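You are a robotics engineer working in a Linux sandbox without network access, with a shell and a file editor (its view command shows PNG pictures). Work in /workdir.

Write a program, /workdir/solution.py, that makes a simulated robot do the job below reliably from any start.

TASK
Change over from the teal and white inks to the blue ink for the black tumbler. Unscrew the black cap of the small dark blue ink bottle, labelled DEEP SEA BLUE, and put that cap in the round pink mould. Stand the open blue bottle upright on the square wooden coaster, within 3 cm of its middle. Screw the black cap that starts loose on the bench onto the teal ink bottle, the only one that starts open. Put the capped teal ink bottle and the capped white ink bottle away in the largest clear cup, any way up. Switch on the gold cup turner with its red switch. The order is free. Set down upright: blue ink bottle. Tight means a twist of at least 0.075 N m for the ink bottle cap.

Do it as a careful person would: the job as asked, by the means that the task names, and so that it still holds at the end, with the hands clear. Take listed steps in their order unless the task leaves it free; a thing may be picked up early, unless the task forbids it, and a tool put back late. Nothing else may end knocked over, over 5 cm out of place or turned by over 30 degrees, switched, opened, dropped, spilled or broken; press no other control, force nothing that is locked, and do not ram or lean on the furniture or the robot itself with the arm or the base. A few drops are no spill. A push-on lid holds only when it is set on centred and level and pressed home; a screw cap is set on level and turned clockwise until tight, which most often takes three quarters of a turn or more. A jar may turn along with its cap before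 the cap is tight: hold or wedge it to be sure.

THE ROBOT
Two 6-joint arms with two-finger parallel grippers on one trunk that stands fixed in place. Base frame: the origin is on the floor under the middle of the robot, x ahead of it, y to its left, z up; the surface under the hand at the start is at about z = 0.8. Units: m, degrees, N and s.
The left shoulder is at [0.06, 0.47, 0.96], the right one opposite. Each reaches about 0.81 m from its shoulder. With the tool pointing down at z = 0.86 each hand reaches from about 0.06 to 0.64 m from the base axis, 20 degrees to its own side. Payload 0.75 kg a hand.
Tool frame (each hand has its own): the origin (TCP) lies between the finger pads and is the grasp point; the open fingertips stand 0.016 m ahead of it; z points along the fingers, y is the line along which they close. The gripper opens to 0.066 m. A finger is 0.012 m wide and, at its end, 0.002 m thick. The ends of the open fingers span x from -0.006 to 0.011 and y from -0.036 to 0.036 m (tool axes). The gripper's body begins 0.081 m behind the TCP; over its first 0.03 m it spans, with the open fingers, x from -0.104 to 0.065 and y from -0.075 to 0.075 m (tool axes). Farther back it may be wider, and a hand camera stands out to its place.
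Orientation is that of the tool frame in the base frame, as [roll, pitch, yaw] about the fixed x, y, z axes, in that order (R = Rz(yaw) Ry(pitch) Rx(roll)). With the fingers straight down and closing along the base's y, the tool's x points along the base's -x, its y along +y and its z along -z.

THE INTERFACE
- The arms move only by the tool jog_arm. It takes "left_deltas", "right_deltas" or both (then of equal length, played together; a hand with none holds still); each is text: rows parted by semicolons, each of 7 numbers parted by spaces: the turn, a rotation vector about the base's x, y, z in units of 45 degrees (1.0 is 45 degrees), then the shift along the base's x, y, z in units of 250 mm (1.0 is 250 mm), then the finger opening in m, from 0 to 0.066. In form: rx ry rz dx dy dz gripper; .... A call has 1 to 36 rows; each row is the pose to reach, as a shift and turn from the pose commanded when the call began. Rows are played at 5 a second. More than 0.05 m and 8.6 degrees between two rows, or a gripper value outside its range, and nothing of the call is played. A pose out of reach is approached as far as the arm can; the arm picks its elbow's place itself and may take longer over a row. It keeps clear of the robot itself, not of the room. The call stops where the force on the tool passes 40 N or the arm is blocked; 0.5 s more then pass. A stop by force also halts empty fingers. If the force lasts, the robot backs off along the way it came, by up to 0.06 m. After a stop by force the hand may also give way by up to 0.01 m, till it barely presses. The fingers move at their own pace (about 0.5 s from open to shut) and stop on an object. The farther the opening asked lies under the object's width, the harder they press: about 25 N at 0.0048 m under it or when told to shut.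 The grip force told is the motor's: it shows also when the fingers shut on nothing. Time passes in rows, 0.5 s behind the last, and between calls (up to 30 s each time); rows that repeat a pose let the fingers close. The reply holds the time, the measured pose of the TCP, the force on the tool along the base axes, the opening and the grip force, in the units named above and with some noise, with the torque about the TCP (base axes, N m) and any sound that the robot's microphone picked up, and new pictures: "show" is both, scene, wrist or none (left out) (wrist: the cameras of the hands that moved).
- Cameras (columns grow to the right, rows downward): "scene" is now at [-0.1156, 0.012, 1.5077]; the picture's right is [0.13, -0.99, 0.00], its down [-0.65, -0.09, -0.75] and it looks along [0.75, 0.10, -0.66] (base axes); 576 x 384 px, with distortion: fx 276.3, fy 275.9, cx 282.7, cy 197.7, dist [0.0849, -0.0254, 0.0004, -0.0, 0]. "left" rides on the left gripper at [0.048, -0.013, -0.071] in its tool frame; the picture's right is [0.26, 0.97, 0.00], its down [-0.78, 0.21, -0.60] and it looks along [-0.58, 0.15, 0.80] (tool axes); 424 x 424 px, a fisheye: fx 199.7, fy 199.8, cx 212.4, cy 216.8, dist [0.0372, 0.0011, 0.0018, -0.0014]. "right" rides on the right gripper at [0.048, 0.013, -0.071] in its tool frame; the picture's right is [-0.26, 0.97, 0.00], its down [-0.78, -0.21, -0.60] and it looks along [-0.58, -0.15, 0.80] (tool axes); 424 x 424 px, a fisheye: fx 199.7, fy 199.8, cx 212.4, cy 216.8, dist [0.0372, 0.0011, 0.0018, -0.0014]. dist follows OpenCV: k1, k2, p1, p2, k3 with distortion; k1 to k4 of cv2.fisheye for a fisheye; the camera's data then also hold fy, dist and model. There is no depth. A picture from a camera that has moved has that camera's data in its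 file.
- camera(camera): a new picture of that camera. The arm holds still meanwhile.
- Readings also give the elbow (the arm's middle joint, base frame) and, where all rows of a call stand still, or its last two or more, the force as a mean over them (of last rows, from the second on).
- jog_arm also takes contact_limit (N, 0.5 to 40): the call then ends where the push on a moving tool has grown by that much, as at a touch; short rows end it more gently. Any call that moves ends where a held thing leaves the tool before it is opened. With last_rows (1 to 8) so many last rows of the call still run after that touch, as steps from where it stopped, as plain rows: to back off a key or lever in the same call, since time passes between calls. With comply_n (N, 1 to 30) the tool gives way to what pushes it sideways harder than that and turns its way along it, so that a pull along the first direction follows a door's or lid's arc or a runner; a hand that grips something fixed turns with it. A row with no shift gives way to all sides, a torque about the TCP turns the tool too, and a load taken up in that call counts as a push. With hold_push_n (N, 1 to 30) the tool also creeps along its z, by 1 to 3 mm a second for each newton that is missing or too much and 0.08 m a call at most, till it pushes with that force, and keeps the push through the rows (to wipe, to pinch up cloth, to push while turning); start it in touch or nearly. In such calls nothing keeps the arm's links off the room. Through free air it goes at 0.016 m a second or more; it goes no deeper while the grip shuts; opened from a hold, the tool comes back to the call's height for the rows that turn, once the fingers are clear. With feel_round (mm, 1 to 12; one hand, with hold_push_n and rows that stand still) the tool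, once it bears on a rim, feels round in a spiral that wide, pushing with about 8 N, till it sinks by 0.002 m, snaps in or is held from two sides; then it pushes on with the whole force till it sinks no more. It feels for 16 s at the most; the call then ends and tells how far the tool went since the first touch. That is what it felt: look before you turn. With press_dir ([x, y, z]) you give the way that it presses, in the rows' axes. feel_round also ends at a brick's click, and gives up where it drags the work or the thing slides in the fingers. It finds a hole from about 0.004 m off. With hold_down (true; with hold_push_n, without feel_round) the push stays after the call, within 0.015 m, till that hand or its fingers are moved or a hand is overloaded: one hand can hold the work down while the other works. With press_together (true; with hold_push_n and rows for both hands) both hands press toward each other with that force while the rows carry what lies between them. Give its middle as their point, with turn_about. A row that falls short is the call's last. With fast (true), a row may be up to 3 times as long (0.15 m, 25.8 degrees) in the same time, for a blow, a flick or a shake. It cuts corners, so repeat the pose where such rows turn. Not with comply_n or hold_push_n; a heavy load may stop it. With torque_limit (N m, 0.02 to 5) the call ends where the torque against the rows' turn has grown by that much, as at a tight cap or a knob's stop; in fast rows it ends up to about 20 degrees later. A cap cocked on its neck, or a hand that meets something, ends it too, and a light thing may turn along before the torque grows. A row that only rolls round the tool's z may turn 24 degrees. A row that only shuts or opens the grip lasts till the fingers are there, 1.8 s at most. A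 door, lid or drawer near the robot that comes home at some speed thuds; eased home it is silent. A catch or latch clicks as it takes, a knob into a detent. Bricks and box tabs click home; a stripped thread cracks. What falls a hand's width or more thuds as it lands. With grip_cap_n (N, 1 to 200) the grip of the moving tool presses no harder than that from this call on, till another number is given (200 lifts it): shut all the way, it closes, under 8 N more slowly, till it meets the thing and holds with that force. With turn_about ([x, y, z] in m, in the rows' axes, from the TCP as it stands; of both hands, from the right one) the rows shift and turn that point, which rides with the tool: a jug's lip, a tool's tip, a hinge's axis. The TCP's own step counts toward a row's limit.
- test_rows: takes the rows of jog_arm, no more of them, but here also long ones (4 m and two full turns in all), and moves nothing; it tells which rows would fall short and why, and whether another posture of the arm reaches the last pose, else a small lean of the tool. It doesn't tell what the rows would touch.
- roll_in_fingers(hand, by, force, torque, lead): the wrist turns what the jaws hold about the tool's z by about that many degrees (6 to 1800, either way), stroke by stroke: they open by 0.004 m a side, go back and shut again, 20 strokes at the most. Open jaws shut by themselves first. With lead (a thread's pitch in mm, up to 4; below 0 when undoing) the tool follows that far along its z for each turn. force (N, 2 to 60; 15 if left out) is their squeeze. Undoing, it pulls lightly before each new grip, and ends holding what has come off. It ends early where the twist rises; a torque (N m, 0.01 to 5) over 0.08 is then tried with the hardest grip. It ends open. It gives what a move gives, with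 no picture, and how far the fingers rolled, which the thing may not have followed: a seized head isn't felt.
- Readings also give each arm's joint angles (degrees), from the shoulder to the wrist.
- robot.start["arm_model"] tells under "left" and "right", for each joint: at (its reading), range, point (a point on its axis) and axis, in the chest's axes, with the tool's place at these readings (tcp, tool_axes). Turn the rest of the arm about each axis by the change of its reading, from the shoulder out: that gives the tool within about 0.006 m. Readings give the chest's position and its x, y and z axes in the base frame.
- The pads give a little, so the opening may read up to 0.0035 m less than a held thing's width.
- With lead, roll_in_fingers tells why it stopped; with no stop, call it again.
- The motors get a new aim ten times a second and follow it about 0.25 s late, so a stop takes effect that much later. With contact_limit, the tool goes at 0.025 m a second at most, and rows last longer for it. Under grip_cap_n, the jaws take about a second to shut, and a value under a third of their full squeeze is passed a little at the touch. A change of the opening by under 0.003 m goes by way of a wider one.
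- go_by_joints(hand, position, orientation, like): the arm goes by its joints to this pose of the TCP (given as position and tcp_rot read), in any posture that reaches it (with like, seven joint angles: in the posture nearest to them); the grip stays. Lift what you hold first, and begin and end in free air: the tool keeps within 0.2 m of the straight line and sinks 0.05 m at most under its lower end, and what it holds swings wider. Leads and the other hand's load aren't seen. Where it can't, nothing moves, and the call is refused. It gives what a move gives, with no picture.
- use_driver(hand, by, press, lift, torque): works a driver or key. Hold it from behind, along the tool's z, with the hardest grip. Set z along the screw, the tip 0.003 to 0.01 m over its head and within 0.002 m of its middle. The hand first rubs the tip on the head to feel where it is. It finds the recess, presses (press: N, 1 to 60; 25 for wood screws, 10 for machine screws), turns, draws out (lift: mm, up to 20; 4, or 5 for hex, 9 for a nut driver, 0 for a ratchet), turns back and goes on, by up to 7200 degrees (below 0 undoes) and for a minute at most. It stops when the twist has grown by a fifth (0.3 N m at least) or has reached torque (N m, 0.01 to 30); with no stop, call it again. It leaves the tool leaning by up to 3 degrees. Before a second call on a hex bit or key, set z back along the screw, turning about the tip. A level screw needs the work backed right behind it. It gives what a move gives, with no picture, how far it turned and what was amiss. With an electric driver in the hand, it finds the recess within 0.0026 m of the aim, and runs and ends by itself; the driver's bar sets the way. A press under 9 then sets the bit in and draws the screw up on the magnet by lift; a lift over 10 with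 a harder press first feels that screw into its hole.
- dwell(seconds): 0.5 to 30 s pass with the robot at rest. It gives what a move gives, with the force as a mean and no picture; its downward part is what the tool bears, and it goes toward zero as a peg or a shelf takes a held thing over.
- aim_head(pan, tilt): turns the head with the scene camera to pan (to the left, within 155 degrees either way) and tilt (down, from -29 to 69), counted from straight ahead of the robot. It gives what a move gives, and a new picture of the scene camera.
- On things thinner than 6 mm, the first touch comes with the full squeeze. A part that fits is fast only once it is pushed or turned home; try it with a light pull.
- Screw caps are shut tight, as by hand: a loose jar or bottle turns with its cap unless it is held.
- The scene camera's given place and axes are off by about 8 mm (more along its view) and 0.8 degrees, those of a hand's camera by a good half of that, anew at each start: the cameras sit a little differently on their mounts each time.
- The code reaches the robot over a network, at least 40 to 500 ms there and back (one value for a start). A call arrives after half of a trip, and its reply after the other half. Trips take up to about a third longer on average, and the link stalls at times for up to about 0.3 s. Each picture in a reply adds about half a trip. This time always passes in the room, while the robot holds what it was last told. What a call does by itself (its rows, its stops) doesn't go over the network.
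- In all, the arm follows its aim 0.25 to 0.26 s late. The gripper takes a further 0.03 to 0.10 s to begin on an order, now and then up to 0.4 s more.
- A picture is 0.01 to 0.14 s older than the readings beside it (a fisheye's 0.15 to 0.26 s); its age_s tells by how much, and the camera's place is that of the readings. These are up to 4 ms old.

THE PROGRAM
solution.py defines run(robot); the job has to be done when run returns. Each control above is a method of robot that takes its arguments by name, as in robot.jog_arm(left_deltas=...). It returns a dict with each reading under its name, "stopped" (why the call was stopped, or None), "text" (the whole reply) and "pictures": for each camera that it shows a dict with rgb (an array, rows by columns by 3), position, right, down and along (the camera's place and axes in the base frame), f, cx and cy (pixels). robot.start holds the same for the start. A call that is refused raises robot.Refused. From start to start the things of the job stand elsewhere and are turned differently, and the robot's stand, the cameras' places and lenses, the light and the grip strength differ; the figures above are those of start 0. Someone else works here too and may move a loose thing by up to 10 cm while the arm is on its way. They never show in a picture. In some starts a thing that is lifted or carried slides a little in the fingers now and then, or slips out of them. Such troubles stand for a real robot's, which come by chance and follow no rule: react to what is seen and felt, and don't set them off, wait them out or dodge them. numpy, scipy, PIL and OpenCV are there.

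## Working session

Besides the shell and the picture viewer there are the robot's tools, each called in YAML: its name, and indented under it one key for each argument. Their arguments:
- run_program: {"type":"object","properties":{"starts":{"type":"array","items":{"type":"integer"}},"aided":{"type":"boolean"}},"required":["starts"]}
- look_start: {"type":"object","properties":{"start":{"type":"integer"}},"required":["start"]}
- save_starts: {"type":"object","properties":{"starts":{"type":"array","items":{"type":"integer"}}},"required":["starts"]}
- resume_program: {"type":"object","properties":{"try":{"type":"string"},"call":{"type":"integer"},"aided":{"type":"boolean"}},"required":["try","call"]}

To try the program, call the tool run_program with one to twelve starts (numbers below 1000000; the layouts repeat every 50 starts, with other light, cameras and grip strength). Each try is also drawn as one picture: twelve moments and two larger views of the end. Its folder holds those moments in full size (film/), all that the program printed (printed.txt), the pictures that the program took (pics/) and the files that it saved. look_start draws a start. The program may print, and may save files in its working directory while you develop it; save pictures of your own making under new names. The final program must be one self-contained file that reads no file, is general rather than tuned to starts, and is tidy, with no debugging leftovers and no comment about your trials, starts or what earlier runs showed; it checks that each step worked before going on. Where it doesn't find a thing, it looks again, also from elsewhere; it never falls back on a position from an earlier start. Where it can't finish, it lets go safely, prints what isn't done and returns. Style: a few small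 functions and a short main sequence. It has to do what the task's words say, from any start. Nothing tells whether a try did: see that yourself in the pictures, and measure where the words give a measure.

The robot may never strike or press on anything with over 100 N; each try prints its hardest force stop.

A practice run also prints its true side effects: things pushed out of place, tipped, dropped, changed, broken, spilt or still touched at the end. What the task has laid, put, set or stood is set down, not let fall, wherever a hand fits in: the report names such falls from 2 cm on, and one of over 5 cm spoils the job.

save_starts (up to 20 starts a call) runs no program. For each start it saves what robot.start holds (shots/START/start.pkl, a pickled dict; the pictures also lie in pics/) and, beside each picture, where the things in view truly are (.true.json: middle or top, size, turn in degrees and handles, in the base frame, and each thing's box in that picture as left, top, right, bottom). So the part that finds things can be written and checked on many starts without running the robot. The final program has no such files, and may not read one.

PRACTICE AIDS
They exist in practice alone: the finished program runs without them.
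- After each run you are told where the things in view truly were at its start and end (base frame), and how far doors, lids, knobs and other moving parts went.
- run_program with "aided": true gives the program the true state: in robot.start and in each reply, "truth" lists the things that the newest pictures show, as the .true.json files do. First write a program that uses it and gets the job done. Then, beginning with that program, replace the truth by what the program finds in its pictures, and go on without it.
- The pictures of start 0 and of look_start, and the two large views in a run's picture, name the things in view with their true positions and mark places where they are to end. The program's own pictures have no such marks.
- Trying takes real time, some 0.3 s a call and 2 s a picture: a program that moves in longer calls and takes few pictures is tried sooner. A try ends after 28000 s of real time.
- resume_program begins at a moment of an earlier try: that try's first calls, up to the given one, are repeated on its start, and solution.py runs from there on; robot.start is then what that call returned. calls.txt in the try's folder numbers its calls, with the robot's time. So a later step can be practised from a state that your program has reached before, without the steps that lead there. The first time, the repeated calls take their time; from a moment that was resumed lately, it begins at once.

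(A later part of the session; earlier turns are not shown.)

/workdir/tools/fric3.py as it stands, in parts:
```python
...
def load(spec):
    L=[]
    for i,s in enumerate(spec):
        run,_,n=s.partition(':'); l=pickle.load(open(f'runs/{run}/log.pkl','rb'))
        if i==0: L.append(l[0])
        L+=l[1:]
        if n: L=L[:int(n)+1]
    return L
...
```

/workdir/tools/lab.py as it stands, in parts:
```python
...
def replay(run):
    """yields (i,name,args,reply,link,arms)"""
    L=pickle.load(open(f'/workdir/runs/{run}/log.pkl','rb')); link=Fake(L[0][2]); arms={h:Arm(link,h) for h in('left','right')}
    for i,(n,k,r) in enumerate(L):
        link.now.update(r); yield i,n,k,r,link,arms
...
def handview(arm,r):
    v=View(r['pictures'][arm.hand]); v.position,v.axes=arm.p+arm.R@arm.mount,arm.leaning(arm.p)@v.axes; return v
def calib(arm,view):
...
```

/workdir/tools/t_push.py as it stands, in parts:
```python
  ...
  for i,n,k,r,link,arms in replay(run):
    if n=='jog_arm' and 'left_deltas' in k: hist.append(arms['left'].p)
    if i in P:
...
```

View /workdir/view/a.png

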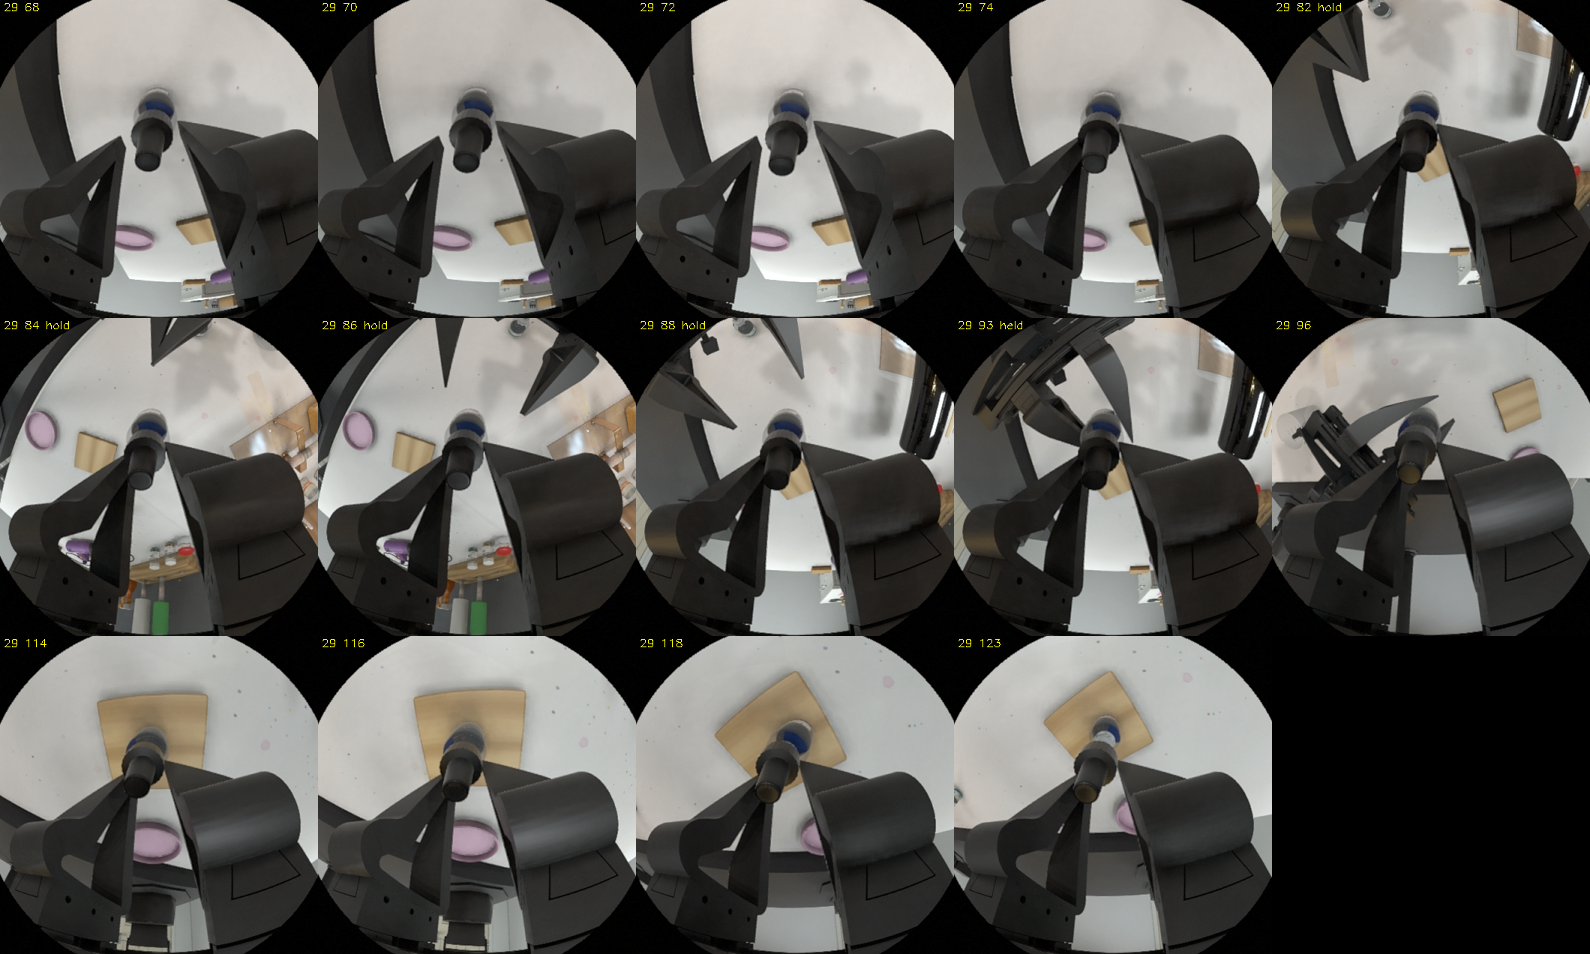

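```bash
cd /workdir/tools; python3 - <<'E'
from lab import *
for run in sorted(glob.glob('/workdir/runs/02[5-8]_*')):
    L=pickle.load(open(run+'/log.pkl','rb')); out=[]
    for i,(n,k,r) in enumerate(L):
        for l in r.get('text','').split('\n'):
            if 'out of reach' in l: out.append((i,l[l.index('row'):][:90], len(k.get('left_deltas',k.get('right_deltas','')).split(';'))))
    if out: print(os.path.basename(run),len(out),out[:2])
L=pickle.load(open('/workdir/runs/028_start29/log.pkl','rb'))
print(L[127][2]['text']); print({k:v for k,v in L[127][2].items() if k not in('text','pictures','truth')}.keys())
E
cat t_track3.py; for r in 027 028; do for d in ../runs/${r}_*; do grep -B4 "take dark" $d/debug.txt | grep track | awk '{printf "%s ",$NF}'; echo $d; done; done
```

```text
026_start1 2 [(80, "row 10 (row 10: the arm would meet the robot's body; short by 0.005 m and 0.0 degrees)", 15), (81, "row 6 (row 6: the arm would meet the robot's body; short by 0.005 m and 0.0 degrees)", 13)]
026_start5 1 [(195, "row 5 (row 5: the arm would meet the robot's body; short by 0.004 m and 0.0 degrees)", 9)]
027_start21 3 [(40, 'row 2 (row 2: the arm would meet the other arm; short by 0.009 m and 1.0 degrees)', 5), (41, 'row 2 (row 2: the arm would meet the other arm; short by 0.004 m and 0.0 degrees)', 5)]
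028_start28 1 [(149, 'row 5 (row 5: joint 6 at its end (1 is at the shoulder); short by 0.003 m and 1.0 degrees)', 5)]
028_start29 12 [(127, 'row 3 (row 3: joint 6 at its end (1 is at the shoulder); short by 0.027 m and 2.0 degrees)', 11), (136, 'row 2 (row 2: the arm is stretched; short by 0.028 m and 1.0 degrees)', 13)]
clock: 192.5
left_position: [0.3015, 0.4701, 1.1154]
left_tcp_rot: [180.0, -0.9, -179.9]
left_ft_force: [2.2, 0.3, 1.0]
left_moment: [0.01, -0.04, 0.01]
left_gripper_width: 0.066
left_gripper_force: 0.1
left_joint angles: [0.0, -20.7, 0.0, 100.5, 0.0, 101.2, 0.1]
left_elbow: [0.0078, 0.4701, 1.2625]
right_position: [0.3717, -0.3289, 0.9742]
right_tcp_rot: [-175.1, 2.2, 15.2]
right_ft_force: [15.5, 5.3, 2.2]
right_moment: [-0.02, 0.4, 0.01]
right_gripper_width: 0.0174
right_gripper_force: 33.5
right_joint angles: [21.4, 0.1, 0.0, 106.7, 5.3, 74.8, -175.2]
right_elbow: [0.1152, -0.4454, 1.2605]
right hand out of reach, approached as far as the arm can: row 3 (row 3: joint 6 at its end (1 is at the shoulder); short by 0.027 m and 2.0 degrees)
right joints allow a turn about the tool's z of: [350.0, 0.0]
chest position: [0.0, 0.0001, 0.96]
chest axes: [[1.0, 0.0, 0.0], [0.0, 1.0, 0.0], [0.0, 0.0, 1.0]]
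head pan, tilt: [-0.1, 52.0]
dict_keys(['stopped', 'clock', 'left_position', 'left_tcp_rot', 'left_ft_force', 'left_moment', 'left_gripper_width', 'left_gripper_force', 'left_joint angles', 'left_elbow', 'right_position', 'right_tcp_rot', 'right_ft_force', 'right_moment', 'right_gripper_width', 'right_gripper_force', 'right_joint angles', 'right_elbow', 'right hand out of reach, approached as far as the arm can', "right joints allow a turn about the tool's z of", 'chest position', 'chest axes', 'head pan, tilt'])
from t_track import *
E=pickle.load(open('/workdir/view/eps.pkl','rb'))
bench={}; ims=[]
for e in E:
  if e['kind']!='open':
    p=at(e['p'],bench.get((e['run'],e['hand']),.8)); sc=[]
    for v in e['views']:
        p,R,s=fit([v],SHAPES[e['kind']],p,shift=(.005,.005,.002),tilt=.01,reaches=(8,6,4,3,2,2)); sc.append(s)
    bench[e['run'],e['hand']]=p[2]
    if min(sc)<.7: print('   low',e['run'],e['kind'],np.round(sc,2))
    continue
  out=''; X=e['tcp'][-1][1]
  for shape in (SHAPES['open'],SHAPES['open'][:1]):
    p=at(e['p'],bench.get((e['run'],e['hand']),.8)); out+=' |'
    for v in e['views'][:3]:
        p,R,s=fit([v],shape,p,shift=(.005,.005,.0001),tilt=.01,reaches=(8,6,4,3,2,2)); out+=' %4.1f %4.1f (%.0f)'%(*((p-e['p'])@X*1000)[:2],s*100)
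  ims.append(draw(v,SHAPES['open'],p,R,(35,75),2))
  print(e['run'][1:3],e['run'][9:].ljust(2),'h%3.0f'%((e['tcp'][-1][0][2]-.8)*1000),'z%4.1f'%((p[2]-.8)*1000),out)
mont(ims,'/workdir/view/a.png',10,1)
0.76 0.83 0.83 0.85 ../runs/027_start16
0.82 0.82 0.8 0.82 ../runs/027_start20
../runs/027_start21
0.68 0.76 0.81 0.82 ../runs/027_start22
0.7 0.76 0.81 0.84 ../runs/027_start23
0.74 0.8 0.82 0.84 ../runs/027_start24
0.81 0.84 0.8 0.8 ../runs/027_start25
0.76 0.76 0.78 0.76 ../runs/027_start26
0.73 0.65 0.73 0.65 ../runs/028_start0
0.68 0.63 0.63 0.69 ../runs/028_start21
0.74 0.79 0.82 0.8 ../runs/028_start25
0.73 0.8 0.81 0.84 0.73 0.82 0.83 0.84 ../runs/028_start27
0.78 0.77 0.81 0.76 ../runs/028_start28
0.39 0.48 0.5 0.45 ../runs/028_start29
0.67 0.74 0.75 0.8 ../runs/028_start7
0.65 0.68 0.72 0.74 ../runs/028_start9
```

```bash
cd /workdir && wc -l dev/*.py && cat mk.sh && cat dev/core.py
```

```text
  104 dev/arm.py
   38 dev/base.py
   85 dev/cam.py
  237 dev/core.py
   39 dev/dbg.py
   27 dev/e1.py
   29 dev/e10.py
   57 dev/e11.py
   27 dev/e12.py
   36 dev/e13.py
   39 dev/e14.py
   16 dev/e2.py
   19 dev/e3.py
   17 dev/e4.py
   14 dev/e5.py
   14 dev/e6.py
   16 dev/e7.py
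   14 dev/e8.py
   37 dev/e9.py
  102 dev/find.py
   21 dev/kin.py
  241 dev/main.py
  139 dev/see.py
  401 dev/skills.py
   22 dev/t_drop.py
 1791 total
cd /workdir; cat dev/core.py dev/see.py dev/find.py dev/dbg.py dev/skills.py dev/main.py > solution.py; python3 -m pyflakes solution.py 2>/dev/null | grep -v unused; python3 -m py_compile solution.py
import copy
import warnings
from collections import namedtuple
from contextlib import contextmanager, suppress

import cv2
import numpy as np
from scipy.spatial.transform import Rotation as Rot

BENCH = 0.8
UP = np.array([0.0, 0.0, 1.0])
LEVEL = np.eye(3)[:2]
WIDE = 0.066

WRIST, REACH = 0.2, 0.58
JOINTS = [0, 1, 3, 4, 5, 6]
STIFFNESS = np.array([43, 265, 227, 10, 37, 10.4])
SLACK = np.radians([0.13, 0.4, 0.4, 0.08, 0.13, 0.12])
SAG = np.radians([0, -0.1, -0.38, 0, 0, 0])


class Trouble(Exception):
    """A step did not work."""


class NotSeen(Trouble):
    """A thing is not where it was looked for."""


class Slipped(Trouble):
    """A held thing left the fingers."""


def need(condition, otherwise, kind=Trouble):
    if not condition:
        raise kind(otherwise)


def norm(v):
    return np.linalg.norm(v, axis=-1)


def turn(vector):
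    """Rotation matrix of a rotation vector in degrees."""
    return Rot.from_rotvec(vector, degrees=True).as_matrix()


def angle(a, b):
    """Rotation vector in radians that takes the axes b to the axes a."""
    return Rot.from_matrix(a @ b.T).as_rotvec()


def between(start, end, pace, degrees):
    """Even steps from one pose to another, none of them longer than asked."""
    shift, twist = end[0] - start[0], np.degrees(angle(end[1], start[1]))
    count = int(np.ceil(max(norm(shift) / pace, norm(twist) / degrees, 1)))
    return [(start[0] + t * shift, turn(t * twist) @ start[1]) for t in np.arange(1, count + 1) / count]


class Link:
    """The robot's controls, with the newest value of every reading."""

    def __init__(self, robot):
        self.robot, self.now = robot, dict(robot.start)

    def call(self, control, **arguments):
        try:
            reply = getattr(self.robot, control)(**arguments)
        except self.robot.Refused as refusal:
            raise Trouble(f'{control} was refused: {refusal}')
        self.now.update(reply)
        return reply


class Arm:
    """One arm. Its commands lead the wanted pose by the sag and friction of the soft joints."""

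    def __init__(self, link, hand):
        self.link, self.hand = link, hand
        model, chest = link.now['arm_model'][hand], link.now['chest position']
        self.zero = np.radians(model['at'])[JOINTS]
        self.points = np.array(model['point'])[JOINTS] + chest
        self.hinges = np.array(model['axis'])[JOINTS]
        self.hinges /= norm(self.hinges)[:, None]
        self.tool = np.array(model['tcp']) + chest, Rot.from_matrix(np.array(model['tool_axes']).T).as_matrix()
        self.shoulder = self.points[1]
        self.slack, self.sag = SLACK.copy(), SAG.copy()
        self.lean = np.zeros(3)
        self.aim, self.opening = (self.p, self.R), WIDE
        self.load, self.gripped, self.foot, self.origin, self.bench = None, 0.0, np.zeros(3), None, BENCH
        self.mount = (link.now['pictures'][hand]['position'] - self.p) @ self.R

    def read(self, name):
        return np.array(self.link.now[f'{self.hand}_{name}'])

    @property
    def p(self):
        return self.read('position')

    @property
    def R(self):
        return self.leaning(self.p) @ Rot.from_euler('xyz', self.read('tcp_rot'), degrees=True).as_matrix()

    @property
    def width(self):
        return float(self.read('gripper_width'))

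    @property
    def holds(self):
        return self.opening == 0 and self.width > 0.005

    @property
    def q(self):
        return self.solve(self.p, self.R, np.radians(self.read('joint angles'))[JOINTS])

    @property
    def roll(self):
        """The wrist's turn about the tool's z, clockwise seen from behind."""
        return np.degrees(self.q[5]) * np.sign(self.hinges[5] @ self.tool[1][:, 2])

    @property
    def give(self):
        """How far the tool yields upward for each newton."""
        return (self.forward(self.q)[2][2] ** 2 / STIFFNESS).sum()

    def span(self, p):
        return norm((p - self.shoulder)[..., :2])

    def heading(self, p):
        return np.degrees(np.arctan2(*(p - self.shoulder)[1::-1]))

    def leaning(self, p):
        """The turn from the tool's axes as read to its true ones. It swings round with the arm."""
        return turn(turn(UP * self.heading(p)) @ self.lean)

    def learn_lean(self, R):
        """Takes note that something upright is seen with the axes R."""
        self.lean = np.degrees(angle(R.T @ self.leaning(self.p), np.eye(3))) @ turn(UP * self.heading(self.p))

    def tilt_for(self, p, spare=0.0):
        """The least tilt away from the shoulder with which the tool reaches p."""
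        tilts = np.radians(np.arange(61))
        wrist = np.hypot(self.span(p) - WRIST * np.sin(tilts), p[2] - self.shoulder[2] + WRIST * np.cos(tilts))
        need(wrist.min() <= REACH, f'a place is too far for the {self.hand} arm')
        return float(np.argmax(wrist <= max(REACH - spare, wrist.min())))

    def axes(self, p, roll, tilt=0.0):
        """Tool axes at p: pointing down, tilted away from the shoulder, rolled about itself."""
        return Rot.from_euler('ZYZ', [self.heading(p), 180 - tilt, roll], degrees=True).as_matrix()

    def forward(self, q):
        R, t, hinges, points = np.eye(3), np.zeros(3), [], []
        for hinge, point, Q in zip(self.hinges, self.points, turn(self.hinges * np.degrees(q - self.zero)[:, None])):
            hinges.append(R @ hinge)
            points.append(R @ point + t)
            t, R = t + R @ (point - Q @ point), R @ Q
        p = R @ self.tool[0] + t
        return p, R @ self.tool[1], np.vstack([np.cross(hinges, p - points).T, np.transpose(hinges)])

    def solve(self, p, R, q):
        R = self.leaning(p).T @ R
        for _ in range(30):
            p0, R0, J = self.forward(q)
            error = np.r_[p - p0, angle(R, R0)]
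            if np.abs(error).max() < 1e-6:
                break
            step = np.linalg.solve(J.T @ J + 1e-6 * np.eye(6), J.T @ error)
            q = q + step * min(1, 0.3 / np.abs(step).max())
        return q

    def lead(self, q, way, push=0.0):
        """The command that brings joints going this way to q, where the tool pushes down with so many newtons."""
        p, R, J = self.forward(q)
        load = np.radians([0, self.span(p - WRIST * R[:, 2]), 0, 0, 0, 0])
        return self.forward(q + self.sag - 2.7 * load + way * (self.slack + 1.7 * load) - push * J[2] / STIFFNESS)[:2]

    def play(self, poses, **options):
        p0, R0 = self.aim
        rows = [[*np.degrees(angle(R, R0)) / 45, *(p - p0) / 0.25, self.opening] for p, R in poses]
        options[self.hand + '_deltas'] = '; '.join(' '.join(f'{v:.6f}' for v in row) for row in rows)
        reply = self.link.call('jog_arm', **options)
        self.aim = self.lead(self.q, 0) if reply['stopped'] else poses[-1]
        return reply

    def step(self, p, R, pace=0.03, push=0.0, learn=True):
        path, poses, way = [self.q], [], np.zeros(6)
        for pose in between((self.p, self.R), (p, R), pace, 6):
            path.append(self.solve(*pose, path[-1]))
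        for i, q in enumerate(path):
            ahead = (path[min(i + 2, len(path) - 1)] - path[max(min(i - 1, len(path) - 4), 0)]) / np.radians(0.05)
            way = way + np.clip(np.clip(ahead, -1, 1) - way, -0.7, 0.7)
            poses.append(self.lead(q, way, push * (i > 0)))
        way = np.clip(ahead, -1, 1)
        poses += [self.lead(q, way, push)] * 2 + [self.lead(q, way * (1 if push else 0.3), push)]
        poses = [pose for a, b in zip([self.aim] + poses, poses) for pose in between(a, b, 0.048, 8.3)]
        for i in range(0, len(poses), 36):
            stopped = self.play(poses[i:i + 36])['stopped']
            need(not stopped, stopped, Slipped if 'left the tool' in str(stopped) else Trouble)
        miss = (q - self.q) * (np.abs(way) == 1) / 4
        if learn and np.abs(miss).max() < np.radians(0.3):
            self.sag = np.clip(self.sag + miss, SAG - SLACK, SAG + SLACK)
            self.slack = np.clip(self.slack + miss * way, 0.2 * SLACK, 2 * SLACK)

    def move(self, p, R=None, within=0.003, tries=3, pace=0.03):
        R = self.R if R is None else R
        for _ in range(tries):
            self.step(p, R, pace)
            if norm(self.p - p) < within and norm(angle(self.R, R)) < 0.015:
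                break

    def spin(self, degrees, rise=0.0, rate=20, **options):
        """Turns the hand, and what it holds, about that thing's own axis."""
        (p, R), axis = self.aim, np.clip(self.foot, 0, [0.004, 0, 0]) * self.holds
        shares = np.linspace(0, 1, int(abs(degrees) / rate) + 2)[1:]
        turns = [(p + UP * rise * t + (R - Q) @ axis, Q) for t, Q in zip(shares, R @ turn(np.outer(shares, UP * degrees)))]
        return self.play(turns + turns[-1:], **options)

    def swing(self, p, R, like):
        """Goes by the joints, for a change of posture in free air."""
        R = self.leaning(p).T @ R
        with warnings.catch_warnings():
            warnings.simplefilter('ignore')
            orientation = Rot.from_matrix(R).as_euler('xyz', degrees=True).tolist()
        self.link.call('go_by_joints', hand=self.hand, position=p.tolist(), orientation=orientation, like=like)
        self.aim = p, R

    def grip(self, opening):
        if opening != self.opening:
            self.opening = opening
            self.play([self.aim] * 4)
        return self.width

    def look(self):
        view = View(self.link.call('camera', camera=self.hand)['pictures'][self.hand])
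        view.position, view.axes = self.p + self.R @ self.mount, self.leaning(self.p) @ view.axes
        return view
```

```bash
cd /workdir && cat dev/see.py dev/find.py dev/dbg.py
```

```text
class View:
    """A picture with its camera."""

    def __init__(self, picture):
        self.rgb = picture['rgb'].astype(np.float32)
        self.grey = self.rgb.mean(2)
        self.position = np.array(picture['position'])
        self.axes = Rot.from_matrix(np.transpose([picture['right'], picture['down'], picture['along']])).as_matrix()
        self.focus = np.array([picture['f'], picture.get('fy', picture['f'])])
        self.middle = np.array([picture['cx'], picture['cy']])
        self.dist = np.array(picture['dist'], float)

    def project(self, points):
        local = (points - self.position) @ self.axes
        radius = norm(local[..., :2]) + 1e-12
        if len(self.dist) == 4:
            t, terms = np.arctan2(radius, local[..., 2]), self.dist[::-1]
        else:
            t, terms = np.minimum(radius / np.maximum(local[..., 2], 1e-6), 1.6), self.dist[[4, 1, 0]]
        return local[..., :2] * (t * np.polyval([*terms, 1], t * t) / radius)[..., None] * self.focus + self.middle


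def slide(views, p, pixels, axes=LEVEL):
    """Where p gets to along these axes (rows) when its images move by so many pixels."""
    def images(points):
        return np.hstack([view.project(points) for view in views])

    goal = images(p) + np.ravel(pixels)
    for _ in range(5):
        p = p + np.linalg.lstsq((images(p + 1e-4 * axes) - images(p)).T / 1e-4, goal - images(p), rcond=None)[0] @ axes
    return p


def sample(image, uv):
    uv = uv.astype(np.float32)
    return cv2.remap(image, uv[..., 0], uv[..., 1], cv2.INTER_CUBIC)


def lathe(*rings, shown=(-1, 1)):
    """A convex part from rings (height, radius), and the heights between which its outline shows."""
    a = np.linspace(0, 2 * np.pi, 32, endpoint=False)
    return np.vstack([np.c_[r * np.cos(a), r * np.sin(a), np.full(32, z)] for z, r in rings]), shown


def cap_shape(z):
    return [lathe((z, 0.0105), (z + 0.013, 0.0105), (z + 0.016, 0.007)),
            lathe((z + 0.016, 0.0056), (z + 0.033, 0.0051), (z + 0.034, 0.0047))]


def finger_shape(opening):
    corners = np.array([[9.6, -0.2, 16], [0.2, -0.2, 16], [9.6, 0.7, 16], [0.2, 0.7, 16],
                        [18, 3.3, -20], [-12, 3.3, -20], [18, 15.3, -20], [-11, 16.6, -20]]) / 1000
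    return [((corners + [0, opening / 2, 0]) * [1, side, 1], (-0.008, 1)) for side in (1, -1)]


BODY = [lathe((0.005, 0.0129), (0.026, 0.0129), shown=(-1, 0.025))]
CUP, CUP_WALL = ([lathe((0, 0.033), (0.09, 0.041), shown=(-1, top))] for top in (1, 0.085))
CAP_FOOT, CAP_WIDTH, BODY_WIDTH = 0.056, 0.021, 0.028

# The black part that a thing is known by, whether its body is dark (1) or white (-1), which of the LOOKS it has
# from afar, and the TCP's height and the width with which it is gripped.
Kind = namedtuple('Kind', 'mark dark look height width')
CAP = Kind(cap_shape(0), 0, 0, 0.0185, CAP_WIDTH)
WHITE = Kind(cap_shape(CAP_FOOT), -1, 1, CAP_FOOT + CAP.height, CAP_WIDTH)
DARK = WHITE._replace(dark=1)
OPEN = Kind([lathe((0.0695, 0.0028), (0.086, 0.0015))], 1, 2, 0.045, BODY_WIDTH)


def outline(view, shape, p, R, spacing=1.5):
    """Points along a shape's silhouette, in its own frame, with their outward normals in the picture."""
    flat = [view.project(p + corners @ R.T).astype(np.float32) for corners, _ in shape]
    hulls = [cv2.convexHull(uv, returnPoints=False)[:, 0] for uv in flat]
    points, normals = [], []
    for i, (corners, (low, high)) in enumerate(shape):
        ring = np.r_[hulls[i], hulls[i][0]]
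        sides = np.diff(flat[i][ring], axis=0)
        lengths = norm(sides) + 1e-9
        at = np.interp(np.arange(0, lengths.sum(), spacing), np.r_[0, lengths.cumsum()], np.arange(len(ring)))
        k = np.minimum(at.astype(int), len(ring) - 2)
        P = corners[ring[k]] + (at - k)[:, None] * (corners[ring[k + 1]] - corners[ring[k]])
        keep = (P[:, 2] >= low) & (P[:, 2] <= high)
        for j in set(range(len(shape))) - {i}:
            other = flat[j][hulls[j]]
            keep &= [cv2.pointPolygonTest(other, uv, True) < -0.5 for uv in view.project(p + P @ R.T).tolist()]
        points.append(P[keep])
        normals.append((sides[k, ::-1] * [1, -1] / lengths[k, None])[keep])
    return np.vstack(points), np.vstack(normals)


def edges(view, uv, normals, reach):
    """How far along each normal the picture goes from dark to bright (px), and how clearly (0 to 1)."""
    t = np.arange(-reach - 1.5, reach + 1.6, 0.5)
    grey = sample(view.grey, uv[:, None] + normals[:, None] * t[:, None])
    rise, t = (grey[:, 4:] - grey[:, :-4]) / (grey.max(1, keepdims=True) + 30), t[2:-2]
    k = 1 + np.argmax((rise * np.exp(-0.5 * (t / reach) ** 2))[:, 1:-1], axis=1)
    a, b, c = (rise[np.arange(len(k)), k + i] for i in (-1, 0, 1))
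    return t[k] - 0.2 + 0.25 * np.clip((c - a) / np.maximum(2 * b - a - c, 1e-6), -2, 2), np.clip(b / 0.25, 0, 1)


def fit(views, shape, p, R=np.eye(3), shift=0.02, tilt=(4, 4, 0.01), reaches=(5, 4, 3, 2, 2)):
    """Moves a dark shape onto its silhouette. Gives its place, its axes and the share of its outline that shows.

    shift (m) and tilt (degrees) tell how unsure the given pose is, along and about its own axes."""
    firm = 0.7 / np.r_[np.broadcast_to(shift, 3), np.broadcast_to(tilt, 3)]
    x = np.zeros(6)

    def pose(y):
        return p + R @ y[:3], R @ turn(y[3:])

    for reach in reaches:
        found = []
        for view in views:
            P, normals = outline(view, shape, *pose(x))
            if len(P) < 8:
                return p, R, 0.0
            uv = np.array([view.project(q + P @ Q.T) for q, Q in map(pose, x + 1e-5 * np.eye(7, 6, -1))])
            found.append(np.c_[((uv[1:] - uv[0]) * normals).sum(2).T / 1e-5, np.transpose(edges(view, uv[0], normals, reach))])
        found = np.vstack(found)
        J, gap, clear, step = found[:, :6], found[:, 6], found[:, 7], np.zeros(6)
        for scale in np.array([1, 0.6, 0.4, 0.25]) * reach:
            weighted = J.T * (clear / (1 + ((gap - J @ step) / scale) ** 2)) ** 2
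            step = np.linalg.solve(weighted @ J + np.diag(firm ** 2), weighted @ gap - firm ** 2 * x)
        x = x + step
    return *pose(x), float(np.mean(clear * (np.abs(gap - J @ step) < 1)))


def match(view, shape, p, R=np.eye(3), span=16, contrast=0.3):
    """Slides a shape's outline over the picture. Gives the best shift in pixels and how well it matches there."""
    P, normals = outline(view, shape, p, R, spacing=2)
    if len(P) < 8:
        return np.zeros(2), 0.0
    shifts = np.mgrid[-span:span + 1, -span:span + 1].reshape(2, -1).T
    uv = view.project(p + P @ R.T) + shifts[:, None]
    inside, outside = sample(view.grey, uv - 1.5 * normals), sample(view.grey, uv + 1.5 * normals)
    steps = np.clip((outside - inside) / (outside + 30) / contrast, -0.5, 1)
    scores = np.nansum(steps, 1) / np.maximum(np.isfinite(steps).sum(1), 0.7 * len(P))
    return shifts[scores.argmax()], scores.max()



def cap_rings(z):
    return [(z, 0.0105, 0.85), (z + 0.013, 0.0105, 0.85), (z + 0.016, 0.0056, 0.85), (z + 0.034, 0.005, 0.85)]


# A cap, a capped and an open bottle from afar, as rings: height, radius, how much darker than the bench.
LOOKS = [cap_rings(0),
         [(0, 0.0138, 0.35), (0.043, 0.0138, 0.3), (0.055, 0.008, 0.4), *cap_rings(0.056)],
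         [(0, 0.0138, 0.45), (0.043, 0.0138, 0.45), (0.055, 0.008, 0.25), (0.069, 0.007, 0.25), (0.07, 0.003, 0.7), (0.086, 0.0015, 0.7)]]


def level_grid(step, middle=(0.39, 0, BENCH), half=(0.18, 0.5)):
    xs, ys = (m + step * np.arange(-round(h / step), round(h / step) + 1) for m, h in zip(middle, np.broadcast_to(half, 2)))
    return np.stack([*np.meshgrid(xs, ys, indexing='ij'), np.full((len(xs), len(ys)), middle[2])], -1)


def paint(view, rings, p):
    """How a thing at p would darken the 41 by 41 pixels round the point 0.04 above its foot."""
    canvas, rings = np.zeros((164, 164), np.float32), np.array(rings)
    for z in np.arange(0, rings[-1, 0], 0.002):
        radius, dark = (np.interp(z, rings[:, 0], rings[:, i]) for i in (1, 2))
        uv = view.project(p + lathe((z, radius))[0]) - view.project(p + UP * 0.04)
        cv2.fillConvexPoly(canvas, np.rint(uv * 4 + 81.5).astype(np.int32), dark)
    return cv2.GaussianBlur(cv2.resize(canvas, (41, 41), interpolation=cv2.INTER_AREA), None, 0.7)


def small_things(view):
    """The small dark things on the bench. For each: its fit and its foot as any of the LOOKS, and how dark its body is."""
    around = cv2.morphologyEx(cv2.GaussianBlur(view.grey, None, 1), cv2.MORPH_CLOSE, np.ones((19, 19)))
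    cells = level_grid(0.002, (0.39, 0, BENCH + 0.04), (0.19, 0.42)).reshape(-1, 3)
    u, v = np.clip(np.rint(view.project(cells)).astype(int), 34, np.array(around.shape[::-1]) - 35).T
    open_bench = cv2.erode(around, np.ones((13, 13))) > 0.55 * np.median(around[v, u])
    dark = (1 - view.grey / (around + 1)) * open_bench * (np.ptp(view.rgb, axis=2) < 0.22 * around)
    things = []
    for _ in range(12):
        k = cv2.GaussianBlur(dark, None, 2)[v, u].argmax()
        patch, guesses = dark[v[k] - 34:v[k] + 35, u[k] - 34:u[k] + 35], []
        for rings in LOOKS:
            image = paint(view, rings, cells[k] - UP * 0.04)
            covers = cv2.dilate(image, np.ones((3, 3)))[6:-6, 6:-6][::-1, ::-1] > 0.2
            gain = np.where(covers, 2 * cv2.matchTemplate(patch, image, cv2.TM_CCORR) - (image ** 2).sum(), -99)
            row, column = np.unravel_index(gain.argmax(), gain.shape)
            foot = slide([view], cells[k], [column - 14, row - 14]) - UP * 0.04
            guesses.append((gain.max(), foot, patch[row:row + 41, column:column + 41], image))
        _, _, under, image = guesses[1]
        body = np.percentile(under[(image > 0.15) & (cv2.dilate(image, np.ones((3, 3))) < 0.45)], [20, 90]) @ [-0.5, 1]
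        gain, foot, under, image = max(guesses, key=lambda guess: guess[0])
        under[cv2.dilate(image, np.ones((5, 5))) > 0.15] = 0
        if gain > 4 and foot[0] < 0.55:
            things.append(([guess[0] for guess in guesses], [guess[1] for guess in guesses], body))
    return things


def search(view, shape, cells, step, contrast=0.3):
    """The place among these cells, so far apart, at which a shape's outline matches best, and how well."""
    middle = shape[0][0].mean(0)

    def near(p, reach):
        span = int(norm(view.project(p + middle + reach * LEVEL) - view.project(p + middle)).max()) + 2
        pixels, score = match(view, shape, p, span=span, contrast=contrast)
        return slide([view], p + middle, pixels) - middle, score
    rough = sorted((near(p, 0.6 * step) for p in cells.reshape(-1, 3)), key=lambda found: -found[1])
    return max((near(p, 0.003) for p, _ in rough[:3]), key=lambda found: found[1])


def balanced(view):
    """The picture's colours as shares of the bench's."""
    rgb = sample(view.rgb, view.project(level_grid(0.01))).reshape(-1, 3)
    return view.rgb / np.median(rgb[rgb.mean(1) > 0.6 * np.percentile(rgb, 90)], 0)


def find_cup(view, cells, step, shape=CUP):
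    """The large clear cup is a little darker than the bench, so what is dark or coloured is left out."""
    rgb, faint = balanced(view), copy.copy(view)
    faint.grey = np.where((rgb.mean(2) > 0.45) & (np.ptp(rgb, axis=2) < 0.22), cv2.GaussianBlur(view.grey, None, 0.6), np.nan)
    return search(faint, shape, cells, step, 0.06)


def find_colour(view, tint, size, grid):
    """The middle of a coloured patch of this size in a level grid, and how much of the patch shows."""
    rgb = sample(balanced(view), view.project(grid))
    patch = tint(*np.moveaxis(rgb / (rgb.max(-1, keepdims=True) + 0.01), -1, 0)) & (rgb.max(-1) > 0.25)
    patch, n = cv2.medianBlur(patch.astype(np.float32), 3), size / norm(grid[0, 1] - grid[0, 0])
    score = cv2.GaussianBlur(patch, None, 0.3 * n) - cv2.GaussianBlur(patch, None, 0.7 * n)
    peak = grid[np.unravel_index(score.argmax(), score.shape)]
    points = grid[(patch > 0) & (norm(grid - peak) < 0.75 * size)]
    if len(points) > 8:
        peak = np.r_[cv2.minAreaRect(points[:, :2].astype(np.float32))[0], peak[2]]
    return peak, score.max() / 0.55


def pink(r, g, b):
    return np.minimum(r, b) - g > 0.07


def wood(r, g, b):
    return (r - b > 0.25) & (g - b > 0.1) & (g > 0.6)


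def red(r, g, b):
    return (g < 0.58) & (b < 0.58) & (g - b < 0.2) & (r > 0.9)

import pickle, time
np.set_printoptions(precision=4,suppress=True,linewidth=200)
class Log:
    def __init__(s,robot):
        s.robot=robot; s.start=robot.start; s.Refused=robot.Refused; s.log=[('start',{},robot.start)]; s.out=open('debug.txt','w'); s.clock=0
        global LOG; LOG=s
    def __getattr__(s,name):
        def f(**k):
            r=getattr(s.robot,name)(**k); s.log.append((name,k,r)); s.clock=r.get('clock',s.clock)
            if r.get('stopped'): say('STOP',name,r['stopped'])
            for key in r:
                if 'sound' in key or 'heard' in key: say('SOUND',key,r[key])
            return r
        return f
    def dump(s): pickle.dump(s.log,open('log.pkl','wb')); s.out.close()
def say(*a): print('[%d %.0fs]'%(len(LOG.log)-1,LOG.clock),*a,file=LOG.out,flush=True)
def tag(t,**k): LOG.log[-1][1].update(tag=t,**k)
def mm(v): return np.round(np.asarray(v)*1000,1)
def T(n,near=None):
    for nm,k,r in LOG.log[::-1]:
        c=[t for t in r.get('truth',[]) if t['name']==n and (near is None or near(np.array(t['centre'])))]
        if c: return c[0]
NAMES={'dark':'blue ink bottle','white':'white ink bottle','open':'teal ink bottle','cap':'ink bottle cap'}
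def kn(k): return ['cap','white' if k.dark<0 else 'dark','open'][k.look]
def truth(name,p):
    t=T(NAMES[kn(name)],lambda c:norm((c-p)[:2])<.04)
    return t and ('true',mm(np.array(t['centre'])-p)[:2].tolist())
def show(arm,label):
    LOG.camera(camera=arm.hand); tr=LOG.log[-1][2].get('truth',[]); near=lambda t:norm((np.array(t['centre'])-arm.p)[:2])
    bs=sorted([t for t in tr if t['name'].endswith('ink bottle')],key=near); cs=sorted([t for t in tr if t['name']=='ink bottle cap'],key=near)
    out=''
    if bs and near(bs[0])<.05: b=bs[0]; out+=f" {b['name'][:5]} {b['centre']} tilt {b['tilt']} yaw {b['yaw']:.0f}"
    else: b=None
    if cs and near(cs[0])<.05:
        c=cs[0]; out+=f" cap {mm(np.array(c['centre'])-b['centre']).astype(int).tolist() if b else c['centre']} tilt {c['tilt']}"+(f" rel {(c['yaw']-b['yaw'])%360:.0f}" if b else '')
    for t in tr:
        if t['name'] in('large mixing cup','wooden coaster','coaster mould') and near(t)<.05: out+=f" in {t['name'].split()[-1]} {t['centre']}"
    say(label,'| tcp',arm.p.round(3),'roll %.0f'%arm.roll,'w',arm.width,'Fz',arm.read('ft_force')[2],'Mz',arm.read('moment')[2],'|'+out)
```

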